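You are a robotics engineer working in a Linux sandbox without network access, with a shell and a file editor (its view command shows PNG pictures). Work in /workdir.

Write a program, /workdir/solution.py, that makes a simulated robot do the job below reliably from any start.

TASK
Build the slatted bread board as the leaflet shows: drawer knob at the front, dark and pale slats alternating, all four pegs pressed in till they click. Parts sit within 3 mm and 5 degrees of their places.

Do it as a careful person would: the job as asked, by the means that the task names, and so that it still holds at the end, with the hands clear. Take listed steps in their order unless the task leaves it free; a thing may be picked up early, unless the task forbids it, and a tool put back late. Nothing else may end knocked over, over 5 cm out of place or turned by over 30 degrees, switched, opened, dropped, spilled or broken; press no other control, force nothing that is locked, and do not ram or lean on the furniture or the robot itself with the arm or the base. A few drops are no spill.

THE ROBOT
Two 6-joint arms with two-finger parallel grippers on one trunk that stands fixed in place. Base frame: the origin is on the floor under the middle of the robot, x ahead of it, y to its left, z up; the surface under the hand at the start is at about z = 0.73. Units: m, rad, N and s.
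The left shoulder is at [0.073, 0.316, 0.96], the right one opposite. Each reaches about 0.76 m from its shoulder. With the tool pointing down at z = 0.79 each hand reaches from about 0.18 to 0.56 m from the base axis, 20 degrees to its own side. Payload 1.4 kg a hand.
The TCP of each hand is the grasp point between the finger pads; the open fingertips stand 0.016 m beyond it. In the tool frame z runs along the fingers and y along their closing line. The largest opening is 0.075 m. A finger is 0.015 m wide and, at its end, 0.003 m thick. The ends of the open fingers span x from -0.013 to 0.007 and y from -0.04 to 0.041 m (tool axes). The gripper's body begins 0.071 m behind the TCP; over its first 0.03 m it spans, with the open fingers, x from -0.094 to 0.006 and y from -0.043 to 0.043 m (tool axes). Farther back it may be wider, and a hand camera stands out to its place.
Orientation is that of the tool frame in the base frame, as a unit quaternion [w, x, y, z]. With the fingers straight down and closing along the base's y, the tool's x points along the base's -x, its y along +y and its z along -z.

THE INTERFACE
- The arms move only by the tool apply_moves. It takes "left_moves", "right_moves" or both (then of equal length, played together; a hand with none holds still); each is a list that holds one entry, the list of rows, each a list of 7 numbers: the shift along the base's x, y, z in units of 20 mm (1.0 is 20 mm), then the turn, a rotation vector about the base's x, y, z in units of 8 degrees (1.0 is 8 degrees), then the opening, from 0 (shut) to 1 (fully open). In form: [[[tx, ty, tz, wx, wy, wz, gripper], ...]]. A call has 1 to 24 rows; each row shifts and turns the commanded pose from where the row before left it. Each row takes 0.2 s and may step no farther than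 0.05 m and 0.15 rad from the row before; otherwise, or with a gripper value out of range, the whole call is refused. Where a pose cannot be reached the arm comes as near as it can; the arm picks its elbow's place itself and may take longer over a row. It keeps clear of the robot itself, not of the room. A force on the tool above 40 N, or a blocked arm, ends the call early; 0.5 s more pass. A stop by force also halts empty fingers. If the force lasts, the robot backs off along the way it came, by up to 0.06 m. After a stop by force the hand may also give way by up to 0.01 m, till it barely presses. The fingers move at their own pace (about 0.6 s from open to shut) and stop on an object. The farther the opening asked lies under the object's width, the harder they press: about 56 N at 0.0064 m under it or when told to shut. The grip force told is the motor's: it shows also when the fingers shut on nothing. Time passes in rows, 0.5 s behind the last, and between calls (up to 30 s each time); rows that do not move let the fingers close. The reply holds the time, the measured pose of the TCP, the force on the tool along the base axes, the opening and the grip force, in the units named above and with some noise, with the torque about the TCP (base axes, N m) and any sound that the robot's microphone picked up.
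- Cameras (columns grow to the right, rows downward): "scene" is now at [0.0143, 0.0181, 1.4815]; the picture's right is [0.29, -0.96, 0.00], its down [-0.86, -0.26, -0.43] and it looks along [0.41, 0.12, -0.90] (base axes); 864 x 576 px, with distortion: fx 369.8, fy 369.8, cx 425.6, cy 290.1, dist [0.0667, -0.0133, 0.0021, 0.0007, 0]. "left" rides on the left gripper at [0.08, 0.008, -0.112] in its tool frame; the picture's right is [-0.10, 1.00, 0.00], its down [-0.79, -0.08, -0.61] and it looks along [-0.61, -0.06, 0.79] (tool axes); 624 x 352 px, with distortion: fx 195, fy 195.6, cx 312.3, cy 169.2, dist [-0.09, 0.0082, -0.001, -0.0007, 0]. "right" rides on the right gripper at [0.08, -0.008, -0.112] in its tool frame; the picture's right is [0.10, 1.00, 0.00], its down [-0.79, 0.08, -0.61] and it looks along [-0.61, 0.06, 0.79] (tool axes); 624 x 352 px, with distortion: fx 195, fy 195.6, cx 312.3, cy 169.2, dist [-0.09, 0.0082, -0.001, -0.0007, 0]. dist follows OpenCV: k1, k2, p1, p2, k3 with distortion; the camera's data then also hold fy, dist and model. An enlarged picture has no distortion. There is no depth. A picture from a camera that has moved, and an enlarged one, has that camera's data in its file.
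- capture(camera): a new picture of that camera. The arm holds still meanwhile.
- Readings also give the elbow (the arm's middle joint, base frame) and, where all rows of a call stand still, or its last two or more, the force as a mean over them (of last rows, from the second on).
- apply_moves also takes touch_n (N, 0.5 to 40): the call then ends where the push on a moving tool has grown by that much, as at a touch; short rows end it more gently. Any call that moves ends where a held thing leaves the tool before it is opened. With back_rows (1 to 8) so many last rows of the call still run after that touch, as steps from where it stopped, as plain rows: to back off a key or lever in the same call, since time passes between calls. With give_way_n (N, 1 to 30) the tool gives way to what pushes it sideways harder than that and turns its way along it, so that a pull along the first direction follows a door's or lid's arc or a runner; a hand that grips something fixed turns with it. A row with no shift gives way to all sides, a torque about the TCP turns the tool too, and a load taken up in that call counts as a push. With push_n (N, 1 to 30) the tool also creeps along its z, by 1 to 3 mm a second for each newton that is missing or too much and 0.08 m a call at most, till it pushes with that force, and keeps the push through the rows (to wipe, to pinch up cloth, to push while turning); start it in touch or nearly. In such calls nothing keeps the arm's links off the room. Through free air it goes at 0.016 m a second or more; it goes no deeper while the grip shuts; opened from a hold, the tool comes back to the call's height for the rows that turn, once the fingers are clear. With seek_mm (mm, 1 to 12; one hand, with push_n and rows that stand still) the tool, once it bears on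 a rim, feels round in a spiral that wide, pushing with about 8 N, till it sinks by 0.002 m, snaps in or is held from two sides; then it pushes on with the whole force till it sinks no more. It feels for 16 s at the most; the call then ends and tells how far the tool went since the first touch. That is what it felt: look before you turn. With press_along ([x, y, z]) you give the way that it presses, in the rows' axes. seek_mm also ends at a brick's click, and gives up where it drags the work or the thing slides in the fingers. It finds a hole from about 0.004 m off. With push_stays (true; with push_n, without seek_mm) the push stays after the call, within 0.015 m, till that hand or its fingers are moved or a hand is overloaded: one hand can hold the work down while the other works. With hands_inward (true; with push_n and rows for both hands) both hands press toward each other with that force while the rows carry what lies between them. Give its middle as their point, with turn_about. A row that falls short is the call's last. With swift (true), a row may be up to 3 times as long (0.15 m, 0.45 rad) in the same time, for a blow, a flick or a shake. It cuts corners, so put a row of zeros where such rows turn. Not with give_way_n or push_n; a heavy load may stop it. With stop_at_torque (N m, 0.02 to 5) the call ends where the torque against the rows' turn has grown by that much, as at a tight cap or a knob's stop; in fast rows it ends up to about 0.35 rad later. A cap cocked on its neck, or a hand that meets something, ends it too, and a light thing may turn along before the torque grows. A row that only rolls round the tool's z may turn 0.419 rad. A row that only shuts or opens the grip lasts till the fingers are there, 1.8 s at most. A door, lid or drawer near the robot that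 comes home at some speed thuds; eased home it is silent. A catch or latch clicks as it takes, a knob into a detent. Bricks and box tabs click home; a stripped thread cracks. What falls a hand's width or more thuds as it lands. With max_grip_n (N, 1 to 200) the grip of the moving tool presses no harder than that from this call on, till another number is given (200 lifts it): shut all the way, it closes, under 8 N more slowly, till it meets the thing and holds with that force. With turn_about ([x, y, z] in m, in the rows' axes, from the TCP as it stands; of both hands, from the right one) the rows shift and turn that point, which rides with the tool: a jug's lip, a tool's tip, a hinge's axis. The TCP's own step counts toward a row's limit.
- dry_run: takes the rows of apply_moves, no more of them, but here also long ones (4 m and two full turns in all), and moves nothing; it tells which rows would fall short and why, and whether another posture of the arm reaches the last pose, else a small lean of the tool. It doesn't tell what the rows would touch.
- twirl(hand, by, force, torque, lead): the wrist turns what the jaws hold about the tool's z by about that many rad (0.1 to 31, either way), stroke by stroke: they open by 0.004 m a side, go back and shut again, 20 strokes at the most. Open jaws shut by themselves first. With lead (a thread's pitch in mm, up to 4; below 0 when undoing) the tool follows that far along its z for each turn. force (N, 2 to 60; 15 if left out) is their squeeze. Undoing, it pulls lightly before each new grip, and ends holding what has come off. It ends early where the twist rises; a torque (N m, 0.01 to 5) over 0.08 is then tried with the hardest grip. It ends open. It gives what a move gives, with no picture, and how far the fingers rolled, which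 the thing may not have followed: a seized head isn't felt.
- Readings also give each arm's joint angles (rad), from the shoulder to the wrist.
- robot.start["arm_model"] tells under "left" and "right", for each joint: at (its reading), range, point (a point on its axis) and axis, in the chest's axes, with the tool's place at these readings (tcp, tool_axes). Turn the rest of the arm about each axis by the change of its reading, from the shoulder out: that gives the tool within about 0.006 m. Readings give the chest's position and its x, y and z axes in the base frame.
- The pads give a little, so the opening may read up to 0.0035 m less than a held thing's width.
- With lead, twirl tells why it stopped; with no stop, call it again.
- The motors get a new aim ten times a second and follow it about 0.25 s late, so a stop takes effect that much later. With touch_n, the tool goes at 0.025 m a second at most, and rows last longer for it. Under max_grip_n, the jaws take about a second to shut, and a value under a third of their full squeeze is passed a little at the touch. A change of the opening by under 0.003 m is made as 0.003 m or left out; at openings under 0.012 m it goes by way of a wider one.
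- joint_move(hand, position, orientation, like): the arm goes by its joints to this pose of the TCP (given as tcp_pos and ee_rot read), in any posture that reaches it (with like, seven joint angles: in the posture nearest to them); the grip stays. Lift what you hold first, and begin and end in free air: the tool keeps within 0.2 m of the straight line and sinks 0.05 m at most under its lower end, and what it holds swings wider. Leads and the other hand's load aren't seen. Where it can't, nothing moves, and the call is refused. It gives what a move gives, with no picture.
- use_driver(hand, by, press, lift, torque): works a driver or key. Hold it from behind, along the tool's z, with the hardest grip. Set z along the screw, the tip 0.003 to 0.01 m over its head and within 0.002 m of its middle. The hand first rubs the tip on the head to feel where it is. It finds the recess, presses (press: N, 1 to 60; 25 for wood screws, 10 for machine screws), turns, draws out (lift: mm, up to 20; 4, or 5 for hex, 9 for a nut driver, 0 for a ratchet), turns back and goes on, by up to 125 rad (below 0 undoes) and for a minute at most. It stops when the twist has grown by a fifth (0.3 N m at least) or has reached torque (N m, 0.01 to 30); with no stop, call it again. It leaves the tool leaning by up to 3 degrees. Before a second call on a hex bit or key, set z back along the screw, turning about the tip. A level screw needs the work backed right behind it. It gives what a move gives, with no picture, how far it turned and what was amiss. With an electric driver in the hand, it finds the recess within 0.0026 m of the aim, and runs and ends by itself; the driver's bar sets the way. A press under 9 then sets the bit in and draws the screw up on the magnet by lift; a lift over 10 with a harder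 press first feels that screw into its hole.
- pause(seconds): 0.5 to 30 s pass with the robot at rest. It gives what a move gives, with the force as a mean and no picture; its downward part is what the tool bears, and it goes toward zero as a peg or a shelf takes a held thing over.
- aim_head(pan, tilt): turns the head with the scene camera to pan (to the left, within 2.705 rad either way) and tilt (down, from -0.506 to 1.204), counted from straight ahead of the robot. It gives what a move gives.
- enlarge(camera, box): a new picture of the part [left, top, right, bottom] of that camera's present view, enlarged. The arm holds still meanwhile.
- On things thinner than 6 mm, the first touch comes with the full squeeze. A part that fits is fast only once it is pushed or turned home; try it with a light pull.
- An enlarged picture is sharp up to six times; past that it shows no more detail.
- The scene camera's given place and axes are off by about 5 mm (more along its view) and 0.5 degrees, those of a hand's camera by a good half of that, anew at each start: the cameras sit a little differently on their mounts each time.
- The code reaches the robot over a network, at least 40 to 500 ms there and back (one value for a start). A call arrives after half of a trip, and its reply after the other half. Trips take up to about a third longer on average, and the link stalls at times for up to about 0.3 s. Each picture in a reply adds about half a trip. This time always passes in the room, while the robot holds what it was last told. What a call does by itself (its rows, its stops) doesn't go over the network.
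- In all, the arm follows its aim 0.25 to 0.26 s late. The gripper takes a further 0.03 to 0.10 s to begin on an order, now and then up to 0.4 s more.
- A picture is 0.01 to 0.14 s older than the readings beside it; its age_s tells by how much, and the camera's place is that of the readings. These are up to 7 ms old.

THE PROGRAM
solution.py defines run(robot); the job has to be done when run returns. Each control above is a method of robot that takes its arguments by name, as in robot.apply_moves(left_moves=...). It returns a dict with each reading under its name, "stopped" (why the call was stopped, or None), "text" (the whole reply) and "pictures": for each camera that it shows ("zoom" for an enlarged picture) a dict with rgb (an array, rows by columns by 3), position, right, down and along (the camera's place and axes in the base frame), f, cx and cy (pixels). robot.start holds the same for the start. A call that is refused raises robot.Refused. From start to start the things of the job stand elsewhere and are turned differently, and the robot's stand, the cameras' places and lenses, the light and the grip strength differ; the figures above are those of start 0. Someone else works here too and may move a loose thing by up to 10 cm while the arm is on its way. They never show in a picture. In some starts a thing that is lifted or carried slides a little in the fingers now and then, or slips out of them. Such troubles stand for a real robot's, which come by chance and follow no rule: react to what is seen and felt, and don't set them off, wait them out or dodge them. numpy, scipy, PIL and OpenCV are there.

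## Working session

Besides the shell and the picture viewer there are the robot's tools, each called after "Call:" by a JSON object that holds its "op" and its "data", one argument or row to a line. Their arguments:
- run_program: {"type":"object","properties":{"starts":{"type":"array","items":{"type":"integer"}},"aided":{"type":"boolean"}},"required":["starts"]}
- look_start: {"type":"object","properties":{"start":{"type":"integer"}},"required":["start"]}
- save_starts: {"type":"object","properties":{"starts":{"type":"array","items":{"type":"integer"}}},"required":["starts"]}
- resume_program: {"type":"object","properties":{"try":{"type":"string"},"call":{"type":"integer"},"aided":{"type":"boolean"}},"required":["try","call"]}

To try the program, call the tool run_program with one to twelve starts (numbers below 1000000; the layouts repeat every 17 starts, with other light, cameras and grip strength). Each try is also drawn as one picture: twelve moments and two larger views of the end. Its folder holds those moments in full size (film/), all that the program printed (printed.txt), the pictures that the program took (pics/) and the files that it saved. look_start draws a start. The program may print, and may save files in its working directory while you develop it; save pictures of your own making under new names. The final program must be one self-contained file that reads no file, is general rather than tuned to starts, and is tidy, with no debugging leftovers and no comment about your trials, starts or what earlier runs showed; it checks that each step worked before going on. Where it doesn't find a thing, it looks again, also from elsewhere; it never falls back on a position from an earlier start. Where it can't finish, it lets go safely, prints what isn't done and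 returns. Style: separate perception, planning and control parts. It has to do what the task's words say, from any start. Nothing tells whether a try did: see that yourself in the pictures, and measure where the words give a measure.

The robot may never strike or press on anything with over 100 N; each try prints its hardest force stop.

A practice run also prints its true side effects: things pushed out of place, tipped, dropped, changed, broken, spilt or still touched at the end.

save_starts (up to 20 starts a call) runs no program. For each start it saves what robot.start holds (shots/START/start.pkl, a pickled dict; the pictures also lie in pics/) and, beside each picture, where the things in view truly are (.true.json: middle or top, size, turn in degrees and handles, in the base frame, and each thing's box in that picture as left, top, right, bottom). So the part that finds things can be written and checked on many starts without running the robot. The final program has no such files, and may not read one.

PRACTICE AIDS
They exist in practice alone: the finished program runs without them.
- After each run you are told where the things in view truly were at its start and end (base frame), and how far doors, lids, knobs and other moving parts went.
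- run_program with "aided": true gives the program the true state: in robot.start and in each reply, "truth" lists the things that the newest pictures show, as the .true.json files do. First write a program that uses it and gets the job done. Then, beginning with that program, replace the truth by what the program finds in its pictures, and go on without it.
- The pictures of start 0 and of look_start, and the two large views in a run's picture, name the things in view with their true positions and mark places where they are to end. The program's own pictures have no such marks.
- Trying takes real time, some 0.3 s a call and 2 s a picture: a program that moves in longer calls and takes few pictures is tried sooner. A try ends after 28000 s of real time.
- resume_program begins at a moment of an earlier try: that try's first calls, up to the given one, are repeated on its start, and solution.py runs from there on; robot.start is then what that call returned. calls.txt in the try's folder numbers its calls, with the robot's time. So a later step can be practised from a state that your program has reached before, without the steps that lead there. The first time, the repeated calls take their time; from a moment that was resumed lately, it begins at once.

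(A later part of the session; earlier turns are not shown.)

View /workdir/tmp/a.png

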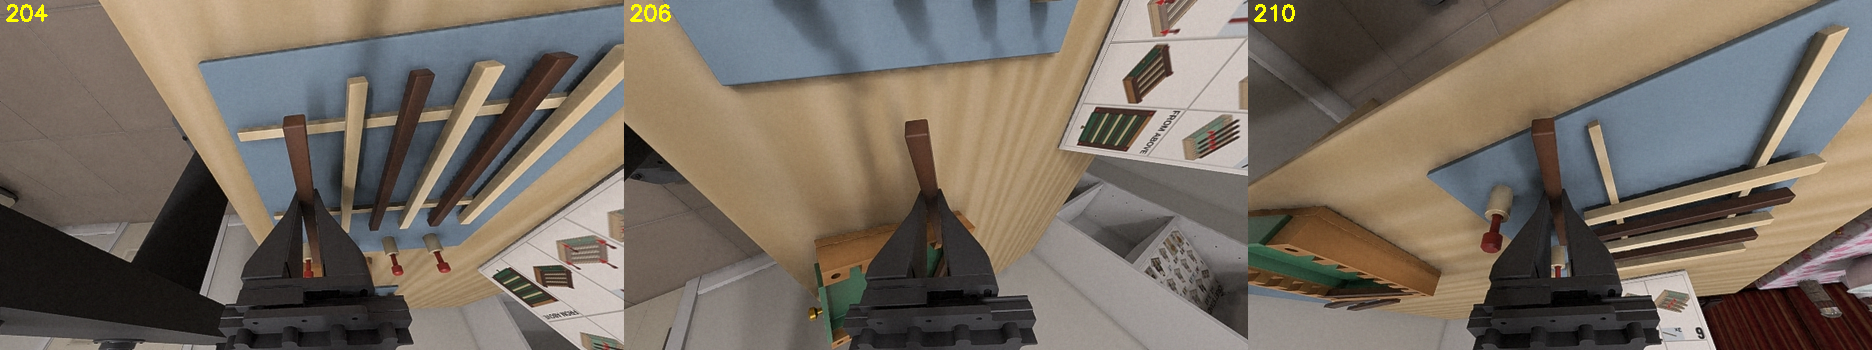

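```bash
cd /workdir; pgrep -af snap.py; cat dev/tmp/a.txt 2>/dev/null | tail -5; ls; wc -l src/*; cat src/40_plan.py
```

```text
4652 timeout 500 python3 snap.py 021_start166
bak
build.sh
dev
pics
runs
shots
snaps
solution.py
src
start0
tmp
   106 src/00_head.py
   174 src/10_shapes.py
   343 src/20_fit.py
   386 src/25_find.py
    77 src/27_table.py
   132 src/30_arm.py
   397 src/40_plan.py
   164 src/50_control.py
   343 src/55_eyes.py
   533 src/60_skills.py
   270 src/70_job.py
  2925 total
# ---------------------------------------------------------------------------
# Planning: grasps, resting places and routes
# ---------------------------------------------------------------------------

# site: a frame on the part at the fingertips' level, with y along what is gripped;
# shifts: where along it to grip, toward the hand's camera (best first, then the range);
# spares: by how much the fingers open beyond the width, if there is room
Grip = namedtuple("Grip", "width site shifts spares rolls")
SLAT_GRIP = Grip(12, pose((0, 0, 2 * MM)), (25, -20, 50), (14, 7), (0, 8, 15, 22))
GRIPS = {
    "rail": Grip(24, pose((0, 0, 7 * MM)), (35, -15, 70), (20, 9), (0, 8)),
    "back": Grip(16, pose((0, 0, 12.5 * MM)), (5, -25, 45), (18, 9), (0, 8, 15, 22)),
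    "drawer": Grip(8.8, flat_pose(0, -111.25 * MM, 7 * MM, np.pi / 2), (30, -55, 55), (16, 8), (0, 8)),
    "dark": SLAT_GRIP,
    "pale": SLAT_GRIP,
    "keeper": Grip(24, pose((0, 0, 3 * MM)), (35, -15, 70), (14, 7), (0, 8, 14, 20)),
    "peg": Grip(16, pose((0, 0, 56 * MM)), None, (12, 7), (0,)),
}
ONTO = pose(R=np.array([[0.0, 1, 0], [1, 0, 0], [0, 0, -1]]))
TIP = 16 * MM
FINGERTIP = np.array([5, 0, 15.5]) * MM
HOVER = 45 * MM
LETTING_GO = 6 * MM

# Tool poses in a part's frame, what each costs in sight and hold, and the width that it grips
Grasps = namedtuple("Grasps", "poses costs widths")
# rest is where the part is to be put down for a new grasp, or None
Move = namedtuple("Move", "cost hand part grasp width roll rest")
# A flat strip that is taken with a roll stays cocked between the pads
REGRASP_COST, HANDOVER_COST, COCKING_COST, WEDGING_COST = 5.0, 2.5, 10.0, 12.0


def bar_grasps(grip):
    best, first, last = grip.shifts
    for pitch, shift, spin in itertools.product(range(-30, 36, 5), range(first, last + 1, 10), (0, np.pi)):
        tips = pose((0, shift * MM, 6 * MM * abs(np.sin(pitch * DEG))))
        yield (grip.site @ turn(z=spin) @ tips @ ONTO @ turn(y=-pitch * DEG) @ pose((0, 0, -TIP)),
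               abs(pitch) / 15 + (max(abs(pitch) - 15, 0) / 12) ** 2 + ((shift - best) / 25) ** 2,
               grip.width * MM)


def head_grasps(grip):
    """With the pitch at zero the peg points along the fingers; above zero the camera sees its tip."""
    for pitch, spin in itertools.product(range(-10, 61, 5), range(0, 360, 20)):
        depth = (2.7 if 25 <= pitch < 65 else 4.5) * MM
        yield (grip.site @ turn(z=spin * DEG) @ ONTO @ turn(y=-pitch * DEG) @ pose((0, 0, depth - TIP)),
               abs(pitch - 15) / 20 + max(pitch - 25, 0) / 10 + max(pitch - 50, 0) / 4, grip.width * MM)


def lying_grasps():
    """Ways to lift a lying peg out of a tight spot: by its head, by its shaft or between its ends."""
    holds, spots = [], ((56, 16, 0), (60, 16, 0.7), (16, 8, 1), (7, 8, 1.3))
    for (z, width, cost), pitch, lean, spin in itertools.product(
            spots, range(55, 130, 10), (0, 10, -10, 20, -20), (0, np.pi)):
        holds.append((pose((0, 0, z * MM)) @ turn(z=lean * DEG) @ ONTO @ turn(y=pitch * DEG) @ turn(z=spin),
                      cost + abs(pitch - 85) / 25 + abs(lean) / 8, width * MM))
    for lean, flip in itertools.product(range(-30, 31, 6), (1, -1)):
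        holds.append((pose((0, 0, PEG_LENGTH / 2 * MM)) @ turn(z=lean * DEG) @ ONTO @ turn(y=np.pi / 2)
                      @ turn(z=flip * np.pi / 2), 2.5 + abs(lean) / 12, PEG_LENGTH * MM))
    for T, cost, width in holds:
        lying = lying_peg(0, 0, 0, 0) @ T
        T = T @ pose((-np.clip(-12 * lying[2, 0], -3, 3) * MM, 0, 0))
        corners = [(x * MM, y * (width / 2 + 6 * MM), 0) for x in (-5.3, 6.5) for y in (-1, 1)]
        height = carry(lying_peg(0, 0, 0, 0) @ T, corners)[:, 2].min()
        depth = min((height - 0.7 * MM) / -lying[2, 2], 5 * MM)
        if depth > 0.8 * MM:
            yield T @ pose((0, 0, depth - TIP)), cost + max(3 - depth / MM, 0), width


def tabulated(grasps):
    return Grasps(*map(np.array, zip(*grasps)))


GRASPS = {kind: tabulated((head_grasps if kind == "peg" else bar_grasps)(grip)) for kind, grip in GRIPS.items()}
LYING_GRASPS = tabulated(lying_grasps())
TOWING_GRASPS = tabulated(bar_grasps(GRIPS["rail"]._replace(shifts=(-25, -45, 85))))
SKINS = {kind: SHAPES[kind].skin(7 * MM) for kind in GRIPS}
FINGER_SKIN = np.vstack([(lambda p: p[p[:, 2] > -15 * MM])(FINGERS[1].skin(3 * MM)),
                         (lambda p: p[p[:, 2] <= -15 * MM])(FINGERS[1].skin(9 * MM))])
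BODY_SKIN = np.vstack([PALM.skin(16 * MM), CAMERA_ARM.skin(12 * MM)])


def gripper_points(opening, wedging=False):
    """Points on the gripper, and the room that each wants around it.

    Wedging fingers need room for their tips alone: farther up they may nudge a loose thing aside.
    """
    finger = FINGER_SKIN + (0, opening / 2, 0)
    points = np.vstack([finger, finger * (1, -1, 1), BODY_SKIN])
    up = TIP - points[:, 2]
    wanted = np.clip(0.9 * MM + 0.06 * up, 0, 7 * MM)
    return points, np.where(wedging & (up < 35 * MM), 0.5 * MM - 0.25 * up, wanted)


def off_the_trunk(points):
    """How far points are from the robot's own column and shoulders."""
    x, y, z = points.T
    return np.minimum(np.hypot(x, y) - 0.17, np.max([x - 0.135, np.abs(y) - 0.44, z - 0.97], 0)).min()


def off_the_mats(rests):
    """Parts show less well against the bare table."""
    return 1.5 * (rests[:, 2, 3] < TABLE_Z + 6 * MM)


class Planner:
    """Chooses how to take parts and where to put them, clear of all that is on the table."""

    def __init__(self, hands, table):
        self.hands, self.table = hands, table

    def margin(self, points):
        """How far points in the room are within the fence and off the robot's trunk."""
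        (right, left, ahead), low, high = self.table.fence, points.min(0), points.max(0)
        return min(low[1] - right, left - high[1], ahead - high[0], off_the_trunk(points))

    def into_bounds(self, points, margin):
        """The level shift that gives points such a margin."""
        (right, left, ahead), low, high = self.table.fence, points.min(0), points.max(0)
        return (1.2 * max(margin - off_the_trunk(points), 0) - max(margin + high[0] - ahead, 0),
                max(margin + right - low[1], 0) - max(margin + high[1] - left, 0))

    def gap(self, points, wanted, without=()):
        """By how much points in the room miss the table and all on it, beyond the room they want."""
        wanted = np.broadcast_to(wanted, len(points))
        gap = (points[:, 2] - TABLE_Z - wanted).min()
        near = points[:, 2] - wanted < TABLE_Z + 0.11
        points, wanted = points[near], wanted[near]
        for body in self.table.obstacles() if len(points) else ():
            if body in without:
                continue
            local, (a, b) = carry(inverse(body.T), points), body.shape.bounds
            if body.kind in ROUND:
                local = np.c_[np.hypot(local[:, 0], local[:, 1]), 0 * local[:, 1], local[:, 2]]
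            some = np.maximum(a - local, local - b).max(1) - wanted < gap
            if some.any():
                blocks, local = body.shape.blocks, local[some, None]
                outside = np.maximum(blocks[:, 0] - local, local - blocks[:, 1]).max(2).min(1)
                gap = min(gap, (outside - wanted[some]).min())
        return gap

    def clear(self, T, opening, without=(), wedging=False):
        points, wanted = gripper_points(opening, wedging)
        points = carry(T, points)
        return self.margin(points) > 7 * MM and self.gap(points, wanted, without) > 0

    @staticmethod
    def strain(hand, T):
        """The cost of working at tool poses: higher where a step went wrong, infinite out of reach."""
        room = hand.model.room(T)
        above = hand.model.room(pose(UP * 0.6 * HOVER) @ T)
        cost = (np.maximum(0.22 - room, 0) / 0.1) ** 2 + (np.maximum(0.11 - room, 0) / 0.035) ** 2
        for bad in hand.mishaps:
            cost = cost + 2.0 * ((np.linalg.norm(T[..., :2, 3] - bad[:2, 3], axis=-1) < 15 * MM)
                                 & (np.linalg.norm(T[..., :3, :3] - bad[:3, :3], axis=(-1, -2)) < 0.2))
        return np.where((room > 0.025) & (above > 0), cost, np.inf)

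    def strains(self, hand, places, grasps):
        """The strain for each of a part's places with each grasp."""
        return np.vstack([self.strain(hand, places[k:k + 50, None] @ grasps.poses)
                          for k in range(0, len(places), 50)])

    @staticmethod
    def rolled(part, grasp, roll):
        """The tool's pose for a grasp, leant about the part's length; the part then follows."""
        site = GRIPS[part.kind].site @ pose((0, 0, 4 * MM))
        return part.T @ site @ turn(y=roll * DEG) @ inverse(site) @ grasp

    def picks(self, hand, part, grasps):
        """For each grasp of a part where it lies: the cost, and the roll that it needs."""
        rolls = np.array([sign * r for r in GRIPS[part.kind].rolls for sign in (1, -1)][1:])
        cost = np.array([self.strain(hand, self.rolled(part, grasps.poses, r)) + abs(r) / 3.5 for r in rolls])
        if part.kind == "peg" and grasps is not LYING_GRASPS:
            cost[:, np.abs((part.T @ grasps.poses)[:, 2, 1]) > 0.12] = np.inf
        return cost.min(0) + grasps.costs, rolls[cost.argmin(0)]

    def opening_for(self, part, T, width):
        """The widest opening with which the fingers fit round a part, or None."""
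        openings = (width + spare * MM for spare in GRIPS[part.kind].spares)
        return next((opening for opening in openings if self.clear(T, opening)), None)

    def tightness(self, part, grasp, roll, width):
        """What it costs to get the fingers round a part where it lies."""
        T = self.rolled(part, grasp, roll)
        if self.opening_for(part, T, width) is not None:
            return 0.0
        return WEDGING_COST if self.clear(T, width + LETTING_GO, wedging=True) else np.inf

    def can_leave(self, part, goal, grasp, width):
        """Whether the fingers fit, and can open, with a part at a goal."""
        before = part.local
        part.put(goal)
        fits = self.clear(goal @ grasp, width + LETTING_GO)
        part.local = before
        return fits

    def direct(self, part, goals, grasps=None):
        """The cheapest way of taking a part to one of the goals in one grasp."""
        grasps, best = grasps or GRASPS[part.kind], None
        for hand in self.hands:
            (pick, rolls), tried = self.picks(hand, part, grasps), set()
            if part.kind == "keeper":
                pick = pick + COCKING_COST * (np.abs(rolls) > 10)
            total = pick + self.strains(hand, goals, grasps)
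            for _ in range(800):
                g, n = np.unravel_index(total.argmin(), total.shape)
                grasp, width = grasps.poses[n], grasps.widths[n]
                if total[g, n] >= (best.cost if best else np.inf):
                    break
                if n not in tried:
                    tried.add(n)
                    total[:, n] += self.tightness(part, grasp, rolls[n], width)
                elif not self.can_leave(part, goals[g], grasp, width):
                    total[g, n] = np.inf
                else:
                    best = Move(total[g, n], hand, part, grasp, width, rolls[n], None)
        return best

    def rests(self, part):
        """Poses in which a part can be put down on something level and free."""
        low, high = self.table.area
        xs, ys = np.arange(low[0], high[0], 20 * MM), np.arange(low[1], high[1], 20 * MM)
        a, b = part.shape.bounds
        overhang = 0 if part.kind == "peg" else 5
        if part.kind == "peg":
            lying, a, b = lying_peg(0, 0, 0, 0), (-8 * MM, -31 * MM), (8 * MM, 31 * MM)
        else:
            lying = pose((-(a[0] + b[0]) / 2, -(a[1] + b[1]) / 2, 0))
            a, b = -(b - a) / 2, (b - a) / 2
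        levels, blocked = self.table.floor_plan(part)
        outline = np.array([(x, y) for x in np.linspace(a[0] - 8 * MM, b[0] + 8 * MM, 5)
                            for y in np.linspace(a[1] - 8 * MM, b[1] + 8 * MM, 25)])
        middles, poses = np.array(list(itertools.product(xs, ys))), []
        for yaw in np.arange(0, 360, 15) * DEG:
            cells = self.table.cells(middles[:, None] + outline @ rotation(UP * yaw)[:2, :2].T)
            under, middle = levels[cells], levels[self.table.cells(middles)]
            level = np.abs(under - middle[:, None]) < MM
            bearing = level.reshape(len(middles), 5, 25)[:, :, overhang:25 - overhang].all((1, 2))
            good = bearing & (level | (under < middle[:, None])).all(1) & ~blocked[cells].any(1)
            poses += [flat_pose(*xy, z, yaw) @ lying for xy, z in zip(middles[good], middle[good])]
        return np.array(poses).reshape(-1, 4, 4)

    def finishing(self, hand, part, goals, grasps):
        """For each grasp: the cost of leaving a part at the best of the goals."""
        costs = self.strains(hand, goals, grasps)
        return np.array([next((costs[g, n] for g in np.argsort(costs[:, n])[:24] if np.isfinite(costs[g, n])
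                               and self.can_leave(part, goals[g], grasp, width)), np.inf)
                         for n, (grasp, width) in enumerate(zip(grasps.poses, grasps.widths))]) + grasps.costs

    def by_way_of(self, part, goals):
        """The first of two moves that take a part to a goal with a new grasp in between."""
        first = second = GRASPS[part.kind]
        rests = self.rests(part)
        if not len(rests) or (part.kind == "peg" and part.T[2, 2] > 0.5):
            return None
        if part.kind == "peg":
            _, closing, pointing = (rests[0] @ second.poses)[:, 2, :3].T
            level = (np.abs(closing) < 0.12) & (pointing < -0.79)
            first, second = LYING_GRASPS, Grasps(*(column[level] for column in second))
        rests = rests[np.random.default_rng(0).permutation(len(rests))[:1500]]
        way = np.linalg.norm(rests[:, :2, 3] - goals[0, :2, 3], axis=1) / 0.3 + off_the_mats(rests)
        picks = [self.picks(hand, part, first) for hand in self.hands]
        there = np.array([self.strains(hand, rests, first) + pick[0] for hand, pick in zip(self.hands, picks)])
        on = np.array([self.strains(hand, rests, second) + self.finishing(hand, part, goals, second)
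                       for hand in self.hands])
        if part.kind == "peg":
            on[there.min((1, 2)).argmax()] += HANDOVER_COST
        tried = set()
        for _ in range(1500):
            total = there.min((0, 2)) + on.min((0, 2)) + way
            k = total.argmin()
            if not np.isfinite(total[k]):
                break
            i, n = np.unravel_index(there[:, k].argmin(), there[:, k].shape)
            j, m = np.unravel_index(on[:, k].argmin(), on[:, k].shape)
            grasp, width, roll = first.poses[n], first.widths[n], picks[i][1][n]
            if (i, n) not in tried:
                tried.add((i, n))
                there[i, :, n] += self.tightness(part, grasp, roll, width)
            elif not self.can_leave(part, rests[k], grasp, width):
                there[:, k, n] = np.inf
            elif not self.can_leave(part, rests[k], second.poses[m], second.widths[m] + 6 * MM):
                on[:, k, m] = np.inf
            else:
                return Move(total[k] + REGRASP_COST, self.hands[i], part, grasp, width, roll, rests[k])
        return None

    def move_for(self, parts, goals):
        """The next move that brings one of the parts toward one of the goals, or None."""
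        moves = [m for m in (self.direct(part, goals) for part in parts) if m]
        for part in parts:
            if min([m.cost for m in moves if m.rest is None] + [np.inf]) > REGRASP_COST + 3 and all(
                    m.rest is None for m in moves):
                moves += [m for m in [self.by_way_of(part, goals)] if m]
        return min(moves, key=lambda move: move.cost, default=None)

    def goal_for(self, hand, goals, drop=4 * MM):
        """The number of the nearest goal that suits the way in which the load is held, or None.

        The fingers have to fit with the load no higher over the goal than it may drop.
        """
        part, opening = hand.load, hand.load_width + LETTING_GO
        tools = goals @ inverse(part.local)
        way = np.linalg.norm(goals[:, :3, 3] - part.T[:3, 3], axis=1) / 0.3
        twist = np.linalg.norm(goals[:, :3, :3] - part.T[:3, :3], axis=(1, 2)) / 10
        costs = np.where(tools[:, 2, 2] < -0.4, self.strain(hand, tools), np.inf)
        costs += way + twist + off_the_mats(goals)
        return next((k for k in np.argsort(costs)[:800] if np.isfinite(costs[k])
                     and self.clear(shifted(tools[k], UP * drop), opening, [part])), None)

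    def rest_for(self, hand):
        """A free place for the load as it is held; a peg that can't be laid down goes into an empty holder."""
        choices = [self.rests(hand.load)]
        if hand.load.kind == "peg":
            pegs = [peg.T[:3, 3] for peg in self.table.loose("peg")]
            empty = [holder for holder in self.table.of_kind("holder")
                     if all(np.linalg.norm(peg - holder.T[:3, 3]) > 5 * MM for peg in pegs)]
            choices.append(np.array([holder.T @ turn(z=spin * DEG)
                                     for holder in empty for spin in range(0, 360, 20)]))
        for drop, rests in itertools.product((4 * MM, 12 * MM), filter(len, choices)):
            k = self.goal_for(hand, rests, drop)
            if k is not None:
                return rests[k]
        raise Setback("there is no place for the %s" % hand.load.kind)

    def press_for(self, peg):
        """The hand and the tool's pose for shut fingertips on a peg's head.

        The soft wrist gives way least if its joints stand straight over the fingertips.
        """
        head, options = carry(peg.T, (0, 0, PEG_LENGTH * MM)), []
        for hand, lean, yaw in itertools.product(self.hands, range(0, 31, 3), range(0, 360, 20)):
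            kinematics = hand.model.kinematics
            sideways = unit(np.cross(head - kinematics.foot, UP))
            in_line = pose(R=aligning(unit(FINGERTIP - kinematics.wrist), UP))
            T = (pose(head) @ turn(*sideways * lean * DEG) @ turn(z=yaw * DEG)
                 @ ONTO @ in_line @ pose(-FINGERTIP))
            lever = np.abs(kinematics.jacobian(T, FINGERTIP)[2, 3:]).sum()
            options.append((self.strain(hand, T) + lever / (8 * MM) + 1.5 * hand.parked, hand, T))
        for cost, hand, T in sorted(options, key=lambda option: option[0]):
            if np.isfinite(cost) and self.clear(T, 0.0, [peg]):
                return hand, T
        raise Setback("no hand can press the peg")

    def route(self, hand, goal):
        """Legs of tool poses from where the hand is to a goal: up, across as low as is safe, down."""
        start, (points, _) = hand.frame.T, gripper_points(hand.opening)
        if hand.load:
            points = np.vstack([points[::3], carry(hand.load.local, SKINS[hand.load.kind])])
        swing = yaw_of(goal @ inverse(start))
        ends = [carry(T, points) for T in (start, goal)]
        margin, options = min(14 * MM, *map(self.margin, ends)), []
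        least_room = min(0.01, *hand.model.room(np.array([start, goal])) - 0.005)
        for height in min(end[:, 2].min() for end in ends) + np.arange(0, 0.16, 0.015):
            for winding in sorted(swing + np.array([0, 2, -2]) * np.pi, key=abs)[:2]:
                across = [self.eased(hand, T, points, height, margin)
                          for T in self.sweep(hand, start, goal, winding)]
                room = hand.model.room(np.array(across)).min() - least_room
                if room < -0.04:
                    continue
                gap = min(min(self.gap(passing, 14 * MM, [hand.load]), self.margin(passing) - margin + 3 * MM)
                          for passing in (carry(T, points) for T in across))
                legs = [[start, across[0]], across, [across[-1], goal]]
                if gap > 0 and room > 0:
                    return legs
                if gap > -10 * MM:
                    options.append((min(gap, 0) + 0.25 * min(room, 0), legs))
        if not options:
            raise Setback("no clear way for the %s hand" % hand.side)
        return max(options, key=lambda option: option[0])[1]

    @staticmethod
    def sweep(hand, start, goal, winding):
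        """Poses with the wrist on a straight line and the tool turning about the vertical."""
        wrist = hand.model.kinematics.wrist
        a, b = carry(start, wrist), carry(goal, wrist)
        rest = rotvec(inverse(turn(z=winding) @ start) @ goal)
        count = int(np.linalg.norm(b - a) / 0.02 + (abs(winding) + np.linalg.norm(rest)) / 0.12) + 2
        return [pose(a + t * (b - a), turn(z=t * winding) @ start @ turn(*t * rest)) @ pose(-wrist)
                for t in np.linspace(0, 1, count)]

    def eased(self, hand, T, points, height, margin):
        """A pose raised over a height and kept in bounds; a folded arm is let out, another leant outward."""
        kinematics, options = hand.model.kinematics, []
        outward = unit((T[:3, 3] - kinematics.foot) * (1, 1, 0))
        folded = kinematics.joints(T)[2] > 2.2
        for step in range(16):
            eased = (shifted(T, outward * step * 4 * MM) if folded else
                     pose(T[:3, 3], turn(*np.cross(outward, UP) * step * 2 * DEG) @ T))
            eased[2, 3] += max(height - carry(eased, points)[:, 2].min(), 0)
            eased[:2, 3] += self.into_bounds(carry(eased, points), margin)
            options.append((hand.model.room(eased), eased))
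            if options[-1][0] > 0.04:
                break
        return max(options, key=lambda option: option[0])[1]
```

```bash
cd /workdir; cat src/70_job.py src/50_control.py
```

```text
# ---------------------------------------------------------------------------
# The job
# ---------------------------------------------------------------------------

# seats: the poses, in the base's frame, in which a part may be left at this place
Place = namedtuple("Place", "name kind seats")


def place(name, kind, xyz, yaws):
    return Place(name, kind, np.array([flat_pose(*np.array(xyz) * MM, yaw * DEG) for yaw in yaws]))


SIDES = (("right", 1), ("left", -1))
STEPS = [
    [place(side + " rail", "rail", (s * RAIL_X, 0, BASE_TOP), [90 + 90 * s]) for side, s in SIDES],
    [place("back rail", "back", (0, BACK_Y, BASE_TOP), (90, -90))],
    [place("drawer", "drawer", (0, 0.6, BASE_TOP), [0])],
    [place("dark slat %d" % (k + 4), "dark", (0, k * NOTCH_PITCH, SLAT_Z), (90, -90)) for k in (3, 1, -1, -3)],
    [place("pale slat %d" % (k + 4), "pale", (0, k * NOTCH_PITCH, SLAT_Z), (90, -90)) for k in (2, 0, -2)],
    [place(side + " keeper", "keeper", (s * RAIL_X, 0, RAIL_TOP), (0, 180)) for side, s in SIDES],
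    [place("%s %s peg" % (end, side), "peg", (s * RAIL_X, e * HOLE_Y, PEG_SET), range(0, 360, 10))
     for end, e in (("back", 1), ("front", -1)) for side, s in SIDES],
]
# Parts that nothing locates, and between which bounds their ends may be seen, in mm along the base's x and y.
# Rails confine the drawer on three sides, and the pegs draw a keeper into its place.
SLIDING = {"drawer": ((-3.5, -2.9), (3.5, 2.8)), "keeper": ((-5.5, -5.5), (5.5, 5.5))}
HEAD_AIMS = ((0.15, 1.1), (0.0, 1.0), (0.35, 1.0), (0.15, 1.2))
PATIENCE, MOST_SETBACKS = 7, 40


def note(*words):
    pass


class Job:
    def __init__(self, robot):
        self.robot = robot
        self.hands = [Hand(robot, side) for side in ("left", "right")]
        self.table = Table()
        self.eyes = Eyes(robot, self.hands, self.table)
        self.planner = Planner(self.hands, self.table)
        self.skills = Skills(self.hands, self.table, self.eyes, self.planner)
        self.head_aims, self.trouble, self.tows = itertools.cycle(HEAD_AIMS), None, 0
        self.done, self.checked, self.clicked, self.sought = {}, set(), set(), set()

    def open_places(self, step):
        return [spot for spot in step if spot.name not in self.done]

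    # -- keeping track --------------------------------------------------------

    def take_stock(self):
        """Clears the hands away and brings the model of the table up to date."""
        for hand in self.hands:
            self.skills.withdraw(hand)
        if self.table.base is None:
            self.eyes.aim_head(*next(self.head_aims))
            if not self.eyes.first_survey():
                raise Setback("the mats or the base weren't found")
        else:
            if not self.eyes.view_table(whole=True):
                raise Setback("the board wasn't found")
            self.check_parts()
            self.eyes.survey()
            for spot in next(filter(None, map(self.open_places, STEPS)), ()):
                self.recognise(spot)
            for part in self.table.of_kind(*GRIPS):
                part.trusted = part.kind in SLIDING or not self.table.is_astray(part)
        self.table.bound()

    def inspect(self):
        for hand in self.hands:
            self.skills.park(hand)
        self.skills.attempt = None
        if not (self.eyes.view_table(whole=False) and self.check_parts()):
            raise Setback("a part isn't in its place")

    def check_parts(self):
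        """Measures the parts that are new or could have moved; those out of place count as loose again."""
        all_well = True
        for spot in itertools.chain(*STEPS):
            part = self.done.get(spot.name)
            if part is None or (spot.name in self.checked and part.kind not in ("peg", *SLIDING)):
                continue
            if self.is_seated(part, spot):
                self.checked.add(spot.name)
                continue
            all_well = False
            del self.done[spot.name]
            self.checked.discard(spot.name)
            self.clicked.discard(spot.name)
            if part.kind in SLATS:
                self.eyes.find_perched(part, self.nearest_seat(part, spot)[0])
            part.ride_on(None)
        return all_well

    def is_seated(self, part, spot):
        known = spot.name in self.checked
        if part.kind == "peg":
            share = self.eyes.find_depth(part, self.eyes.tiles)
            return share > (0.25 if known else 0.45) and part.local[2, 3] < (RAIL_TOP - 4) * MM
        before, unmoved = part.local, self.eyes.support_for(part)
        share = self.eyes.stray_of(part)
        if share < 0.5 or (known and unmoved > share - 0.1):
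            part.local = before
            return known and unmoved > 0.3
        seat, miss = self.nearest_seat(part, spot)
        if part.kind in SLIDING:
            low, high = np.array(SLIDING[part.kind]) * MM
            return ((miss[:, :2] > low) & (miss[:, :2] < high)).all()
        seen, part.local = part.local, seat.copy()
        if np.abs(miss).max() < 2.5 * MM or self.eyes.support_for(part) > share - 0.1:
            return True
        part.local = seen
        return False

    def nearest_seat(self, part, spot):
        """The seat that a part is nearest to, and how far its ends are off along the base's axes."""
        base = self.table.base.T
        return min(((seat, miss_of(part, base @ seat) @ base[:3, :3]) for seat in spot.seats),
                   key=lambda pair: np.abs(pair[1]).max())

    def recognise(self, spot):
        """A part that was lost on its way may have come to sit in its place."""
        table = self.table
        if spot.kind == "peg" and len(table.of_kind("peg")) < KIT["peg"]:
            peg = Body("peg", spot.seats[0], table.base)
            table.bodies.append(peg)
            if self.eyes.find_depth(peg, self.eyes.tiles) < 0.55:
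                table.bodies.remove(peg)
            elif peg.local[2, 3] < (RAIL_TOP - 4) * MM:
                self.done[spot.name] = peg
            else:
                peg.ride_on(None)
        for part in table.loose(spot.kind) if spot.kind != "peg" else ():
            if np.abs(self.nearest_seat(part, spot)[1]).max() < 1.8 * MM:
                part.ride_on(table.base)
                self.done[spot.name] = part

    # -- building ---------------------------------------------------------------

    def parts_for(self, spots):
        """The loose parts to choose from; one that lies on the board has to be cleared first."""
        table, kind = self.table, spots[0].kind
        if not table.loose(kind) or (len(table.of_kind(kind)) < KIT[kind] and kind not in self.sought):
            self.sought.add(kind)
            self.skills.search(kind)
        parts = sorted(table.loose(kind), key=lambda b: b.centre[0])
        if not parts:
            raise Setback("no %s was found" % kind)
        astray = list(filter(table.is_astray, parts))
        there = (table.base.T @ spots[0].seats[0])[:3, 3]
        return [min(astray, key=lambda b: np.linalg.norm(b.centre - there))] if astray else parts

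    def fill(self, spots):
        """Takes a part to one of these places, or to where it can be taken better."""
        table, planner, skills = self.table, self.planner, self.skills
        parts = self.parts_for(spots)
        if spots[0].kind in SLIDING and self.slide_home(parts[0], spots[0]):
            return
        options = [(planner.move_for(parts, table.base.T @ s.seats), s) for s in spots]
        options = [option for option in options if option[0]]
        if not options:
            raise Setback("no way was found to fit the " + spots[0].name)
        move, spot = max(options, key=lambda option: option[0].cost)
        hand, part = move.hand, move.part
        note("MOVE", spot.name, hand.side, move.cost, move.roll, move.rest is not None, "w", move.width / MM, "p", angle_between(-move.grasp[:3, 2], UP) / DEG)
        skills.take(move)
        goals = table.base.T @ spot.seats if move.rest is None else move.rest[None]
        k = planner.goal_for(hand, goals)
        if k is None:
            skills.put_down(hand, planner.rest_for(hand))
        elif move.rest is not None:
            skills.put_down(hand, move.rest)
        else:
            skills.put_in(hand, spot.seats[k])
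            self.done[spot.name] = part

    def slide_home(self, part, spot):
        """Slides a part that lies flat close by its place; tells if it is such a one."""
        goal = self.table.base.T @ self.nearest_seat(part, spot)[0]
        near = (np.abs(offset(goal, part.T)) < spread((20, 40, 2), (1.5, 1.5, 12))).all()
        move = near and self.planner.direct(part, goal[None])
        if move:
            note("SLIDE", spot.name, offset(goal, part.T) / spread(1, 1))
            self.skills.slide(move, part, goal, 1.2 * MM)
            part.ride_on(self.table.base)
            self.done[spot.name] = part
        return bool(move)

    def draw_board_near(self):
        """Slides the board toward the robot, by a rail, till both arms can work on all of it."""
        table, base = self.table, self.table.base
        mats = table.of_kind("mat")
        front = min(mat.corners[:, 0].min() for mat in mats)
        heading = np.mean([yaw_of(mat.T) for mat in mats])
        middle = np.mean([mat.T[:2, 3] for mat in mats], 0)
        x = max(0.39, front + 0.085)
        goal = flat_pose(x, middle[1] + (x - middle[0]) * np.tan(heading), TABLE_Z, heading - np.pi / 2)
        way = offset(base.T, goal)
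        if abs(way[1]) < 15 * MM * (1 + self.tows) and abs(way[5]) < 7 * DEG * (1 + self.tows):
            return
        moves = (self.planner.direct(rail, (goal @ rail.local)[None], TOWING_GRASPS)
                 for rail in table.of_kind("rail"))
        move = min(filter(None, moves), key=lambda m: m.cost, default=None)
        if move:
            note("DRAG", move.hand.side, move.cost, way / spread(1, 1))
            self.checked.clear()
            self.tows += 1
            self.skills.slide(move, base, goal, 9 * MM)
            self.inspect()

    def build(self):
        for number, step in enumerate(STEPS):
            if all(spot.name in self.checked for spot in step):
                continue
            if number == 1 and self.open_places(step):
                self.draw_board_near()
            for _ in range(3 * len(step)):
                spots = self.open_places(step)
                if spots:
                    self.fill(spots if number == 0 else spots[:1])
            if self.open_places(step):
                raise Setback("a part couldn't be brought to its place")
            self.inspect()
        for spot in STEPS[-1]:
            if spot.name not in self.clicked and self.skills.press(self.done[spot.name]):
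                self.clicked.add(spot.name)
        self.inspect()
        if len(self.clicked) < len(STEPS[-1]):
            raise Setback("a peg didn't click")

    def work(self):
        """Builds on till the board is done, or setbacks come with no progress between them."""
        best, in_a_row = 0, 0
        for _ in range(MOST_SETBACKS):
            try:
                self.take_stock()
                self.build()
                return True
            except (Setback, self.robot.Refused) as setback:
                note("SETBACK", setback)
                self.trouble = setback
            if self.skills.attempt:
                hand, T = self.skills.attempt
                hand.mishaps.append(T)
                self.skills.attempt = None
            progress = len(self.done) + len(self.checked) + len(self.clicked)
            best, in_a_row = max(best, progress), 1 if progress > best else in_a_row + 1
            if in_a_row == PATIENCE:
                break
        return False

    def give_up(self):
        for hand in self.hands:
            for step in (self.skills.withdraw, self.skills.release, self.skills.withdraw):
                try:
                    step(hand)
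                except (Setback, self.robot.Refused):
                    continue
        left = [spot.name for spot in itertools.chain(*STEPS) if spot.name not in self.checked]
        left += ["pressing the " + spot.name for spot in STEPS[-1] if spot.name not in self.clicked]
        print("Stopped, because %s. Not done: %s." % (self.trouble, ", ".join(left) or "the last check"))


def run(robot):
    job = Job(robot)
    if job.work():
        print("The bread board is built, and all four pegs have clicked.")
    else:
        job.give_up()
# ---------------------------------------------------------------------------
# Control: one hand
# ---------------------------------------------------------------------------

FULL_OPENING = 75 * MM
ROW_SHIFT, ROW_TURN, ROWS_PER_CALL = 20 * MM, 8 * DEG, 24
FAST, GENTLE = 40 * MM, 8 * MM
SHORTFALL = re.compile(r"row (?P<row>\d+): .*?short by (?P<shift>[\d.]+) m and (?P<turn>[\d.]+) rad")


def between(A, B, t):
    return pose(A[:3, 3] + t * (B[:3, 3] - A[:3, 3]), A @ turn(*t * rotvec(inverse(A) @ B)))


def paced(poses, step, ease=True):
    """Poses for successive rows along a path; eased, it starts and ends at half speed."""
    ways = [offset(A, B) for A, B in zip(poses, poses[1:])]
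    angle = min(step / 0.08, 0.125)
    lengths = [max(np.linalg.norm(w[:3]) / step, np.linalg.norm(w[3:]) / angle, 1e-6) for w in ways]
    marks = np.r_[0, np.cumsum(lengths)]
    speeds = np.ones(int(np.ceil(marks[-1])))
    if ease and marks[-1] > 0.5:
        speeds = np.r_[0.5, speeds[1:], 0.5]
    places = np.interp(np.cumsum(speeds) / speeds.sum() * marks[-1], marks, np.arange(len(marks)))
    starts = np.minimum(places.astype(int), len(ways) - 1)
    return [between(poses[k], poses[k + 1], p - k) for k, p in zip(starts, places)]


class Hand:
    """Moves one arm to true poses, and knows where its fingers, camera and load are."""

    def __init__(self, robot, side):
        self.robot, self.side, start = robot, side, robot.start
        model = start["arm_model"][side]
        chest = pose(start["chest position"], np.array(start["chest axes"]).T)
        self.model = Calibration(Kinematics(model, chest))
        self.reading = self.command = chest @ pose(model["tcp"], np.array(model["tool_axes"]).T)
        self.lens = start["pictures"][side]
        self.mount = inverse(self.reading) @ camera_pose(self.lens)
        self.seen_at = self.reading
        self.frame = Frame(self.reading)
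        self.camera = Frame(self.mount, self.frame)
        self.fingers = {s: Body("robot", np.eye(4), self.frame, FINGERS[s], False) for s in FINGERS}
        self.bodies = [Body("robot", np.eye(4), self.frame, PALM, False), *self.fingers.values()]
        self.opening, self.load, self.parked, self.calibrated = FULL_OPENING, None, False, False
        self.load_width, self.shortfall, self.mishaps = 0.0, 0.0, []
        self.take_in(start)

    def take_in(self, reply):
        self.reply = reply
        self.reading = pose(reply[self.side + "_tcp_pos"], from_quaternion(reply[self.side + "_ee_rot"]))
        self.width, self.elbow = reply[self.side + "_width"], reply[self.side + "_elbow"]
        self.upthrust = reply[self.side + "_wrist_force"][2]
        self.frame.local = self.model.true(self.reading)
        for side, finger in self.fingers.items():
            finger.local = pose((0, side * self.width / 2, 0))

    def arm(self):
        """What else of the arm may hide things from the scene camera, roughly."""
        elbow = carry(inverse(self.frame.T), self.elbow) / MM
        shape = Shape().hull(CAMERA_ARM.corners / MM, "robot")
        shape.rod((-44, 0, -240), elbow, 45, "robot", outline=False)
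        return Body("robot", np.eye(4), self.frame, shape, False)

    def in_steps(self, targets):
        """Commands for successive rows that lead through some targets, none too long for a row or a joint."""
        steps = []
        for A, B in zip([self.command] + targets, targets):
            shift, twist = np.linalg.norm(offset(A, B).reshape(2, 3), axis=1)
            bend = np.ptp(self.model.kinematics.joints(np.array([A, B]))[:, 2])
            count = int(max(shift / 0.049, twist / 0.148, bend / 0.2)) + 1
            steps += [between(A, B, (k + 1) / count) for k in range(count)]
        return steps

    def row(self, A, B):
        shift, twist = B[:3, 3] - A[:3, 3], rotvec(B @ inverse(A))
        return np.r_[shift / ROW_SHIFT, twist / ROW_TURN, self.opening / FULL_OPENING].round(5).tolist()

    def play(self, poses, **options):
        """Rows through true poses; gives why they were stopped, or None. It goes on after a near miss."""
        steps = self.in_steps([self.model.reading(T) for T in poses])
        self.parked = False
        while steps:
            batch, steps = steps[:ROWS_PER_CALL], steps[ROWS_PER_CALL:]
            rows = [self.row(A, B) for A, B in zip([self.command] + batch, batch)]
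            self.take_in(self.robot.apply_moves(**{self.side + "_moves": [rows]}, **options))
            stopped, fell_short = self.reply["stopped"], "out of reach" in self.reply["text"]
            self.command = self.reading if stopped or fell_short or "push_n" in options else batch[-1]
            self.mind_load()
            if stopped:
                return stopped
            if fell_short:
                miss = SHORTFALL.search(self.reply["text"])
                if not miss or float(miss["shift"]) > 15 * MM or float(miss["turn"]) > 6 * DEG:
                    return "a pose was out of reach"
                steps = self.in_steps(batch[int(miss["row"]):] + steps)
        return None

    def heard_click(self):
        return any(sound in str(self.reply.get("heard")) for sound in ("click", "snap"))

    def mind_load(self):
        part = self.load
        if part and (self.width < self.load_width - 4 * MM or "left the tool" in (self.reply["stopped"] or "")):
            part.ride_on(None)
            self.load = None
            raise Setback("the %s slipped out of the fingers" % part.kind)

    def trace(self, poses, step=GENTLE):
        """Goes through poses that may bring it into light touch with the work."""
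        path = [self.aim] + list(poses)
        stopped = self.play([T for leg in zip(path, path[1:]) for T in paced(leg, step, ease=False)])
        if stopped:
            raise Setback(stopped)

    @property
    def aim(self):
        return self.model.true(self.command)

    def follow(self, legs, step=FAST):
        """Goes along paths in free air, and takes up half of what the arm then falls short by."""
        legs = [[self.aim] + legs[0][1:]] + legs[1:]
        stopped = self.play([T for leg in legs for T in paced(leg, step)])
        if stopped:
            raise Setback(stopped)
        self.shortfall, twist = np.linalg.norm(offset(self.command, self.reading).reshape(2, 3), axis=1)
        share = 1 / max(2, self.shortfall / (6 * MM), twist / (3 * DEG))
        self.command = between(self.command, self.reading, share)

    def go(self, T, step=FAST):
        self.follow([[self.aim, T]], step)

    def settle(self, T, points, tolerance, tries=4):
        """Goes to a pose till the given points of the tool are within tolerance of their places."""
        for _ in range(tries):
            miss = carry(self.frame.T, points) - carry(T, points)
            if np.linalg.norm(miss * (1, 1, 0.4), axis=1).max() < tolerance:
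                break
            self.go(T, GENTLE)
            if self.shortfall > 8 * MM:
                raise Setback("something holds the %s hand back" % self.side)

    def relax(self):
        """Stops pulling or pushing on whatever holds the hand back."""
        self.play(paced([self.aim, self.model.true(self.reading)], GENTLE, ease=False))

    def set_opening(self, opening):
        self.opening = opening
        return self.play([self.aim])

    def picture(self, box):
        """An enlarged picture from the hand's camera, once it is at rest; the hand's pose is taken from it."""
        for _ in range(4):
            picture = self.robot.enlarge(camera=self.side, box=list(box))["pictures"]["zoom"]
            before, self.reading = self.reading, camera_pose(picture) @ inverse(self.mount)
            shift, twist = np.linalg.norm(offset(before, self.reading).reshape(2, 3), axis=1)
            if shift < 2.3 * MM and twist < 0.4 * DEG:
                break
        self.model.drift(self.seen_at, self.reading)
        self.seen_at = self.reading
        self.frame.local = self.model.true(self.reading)
        return View(picture, self.camera)
```

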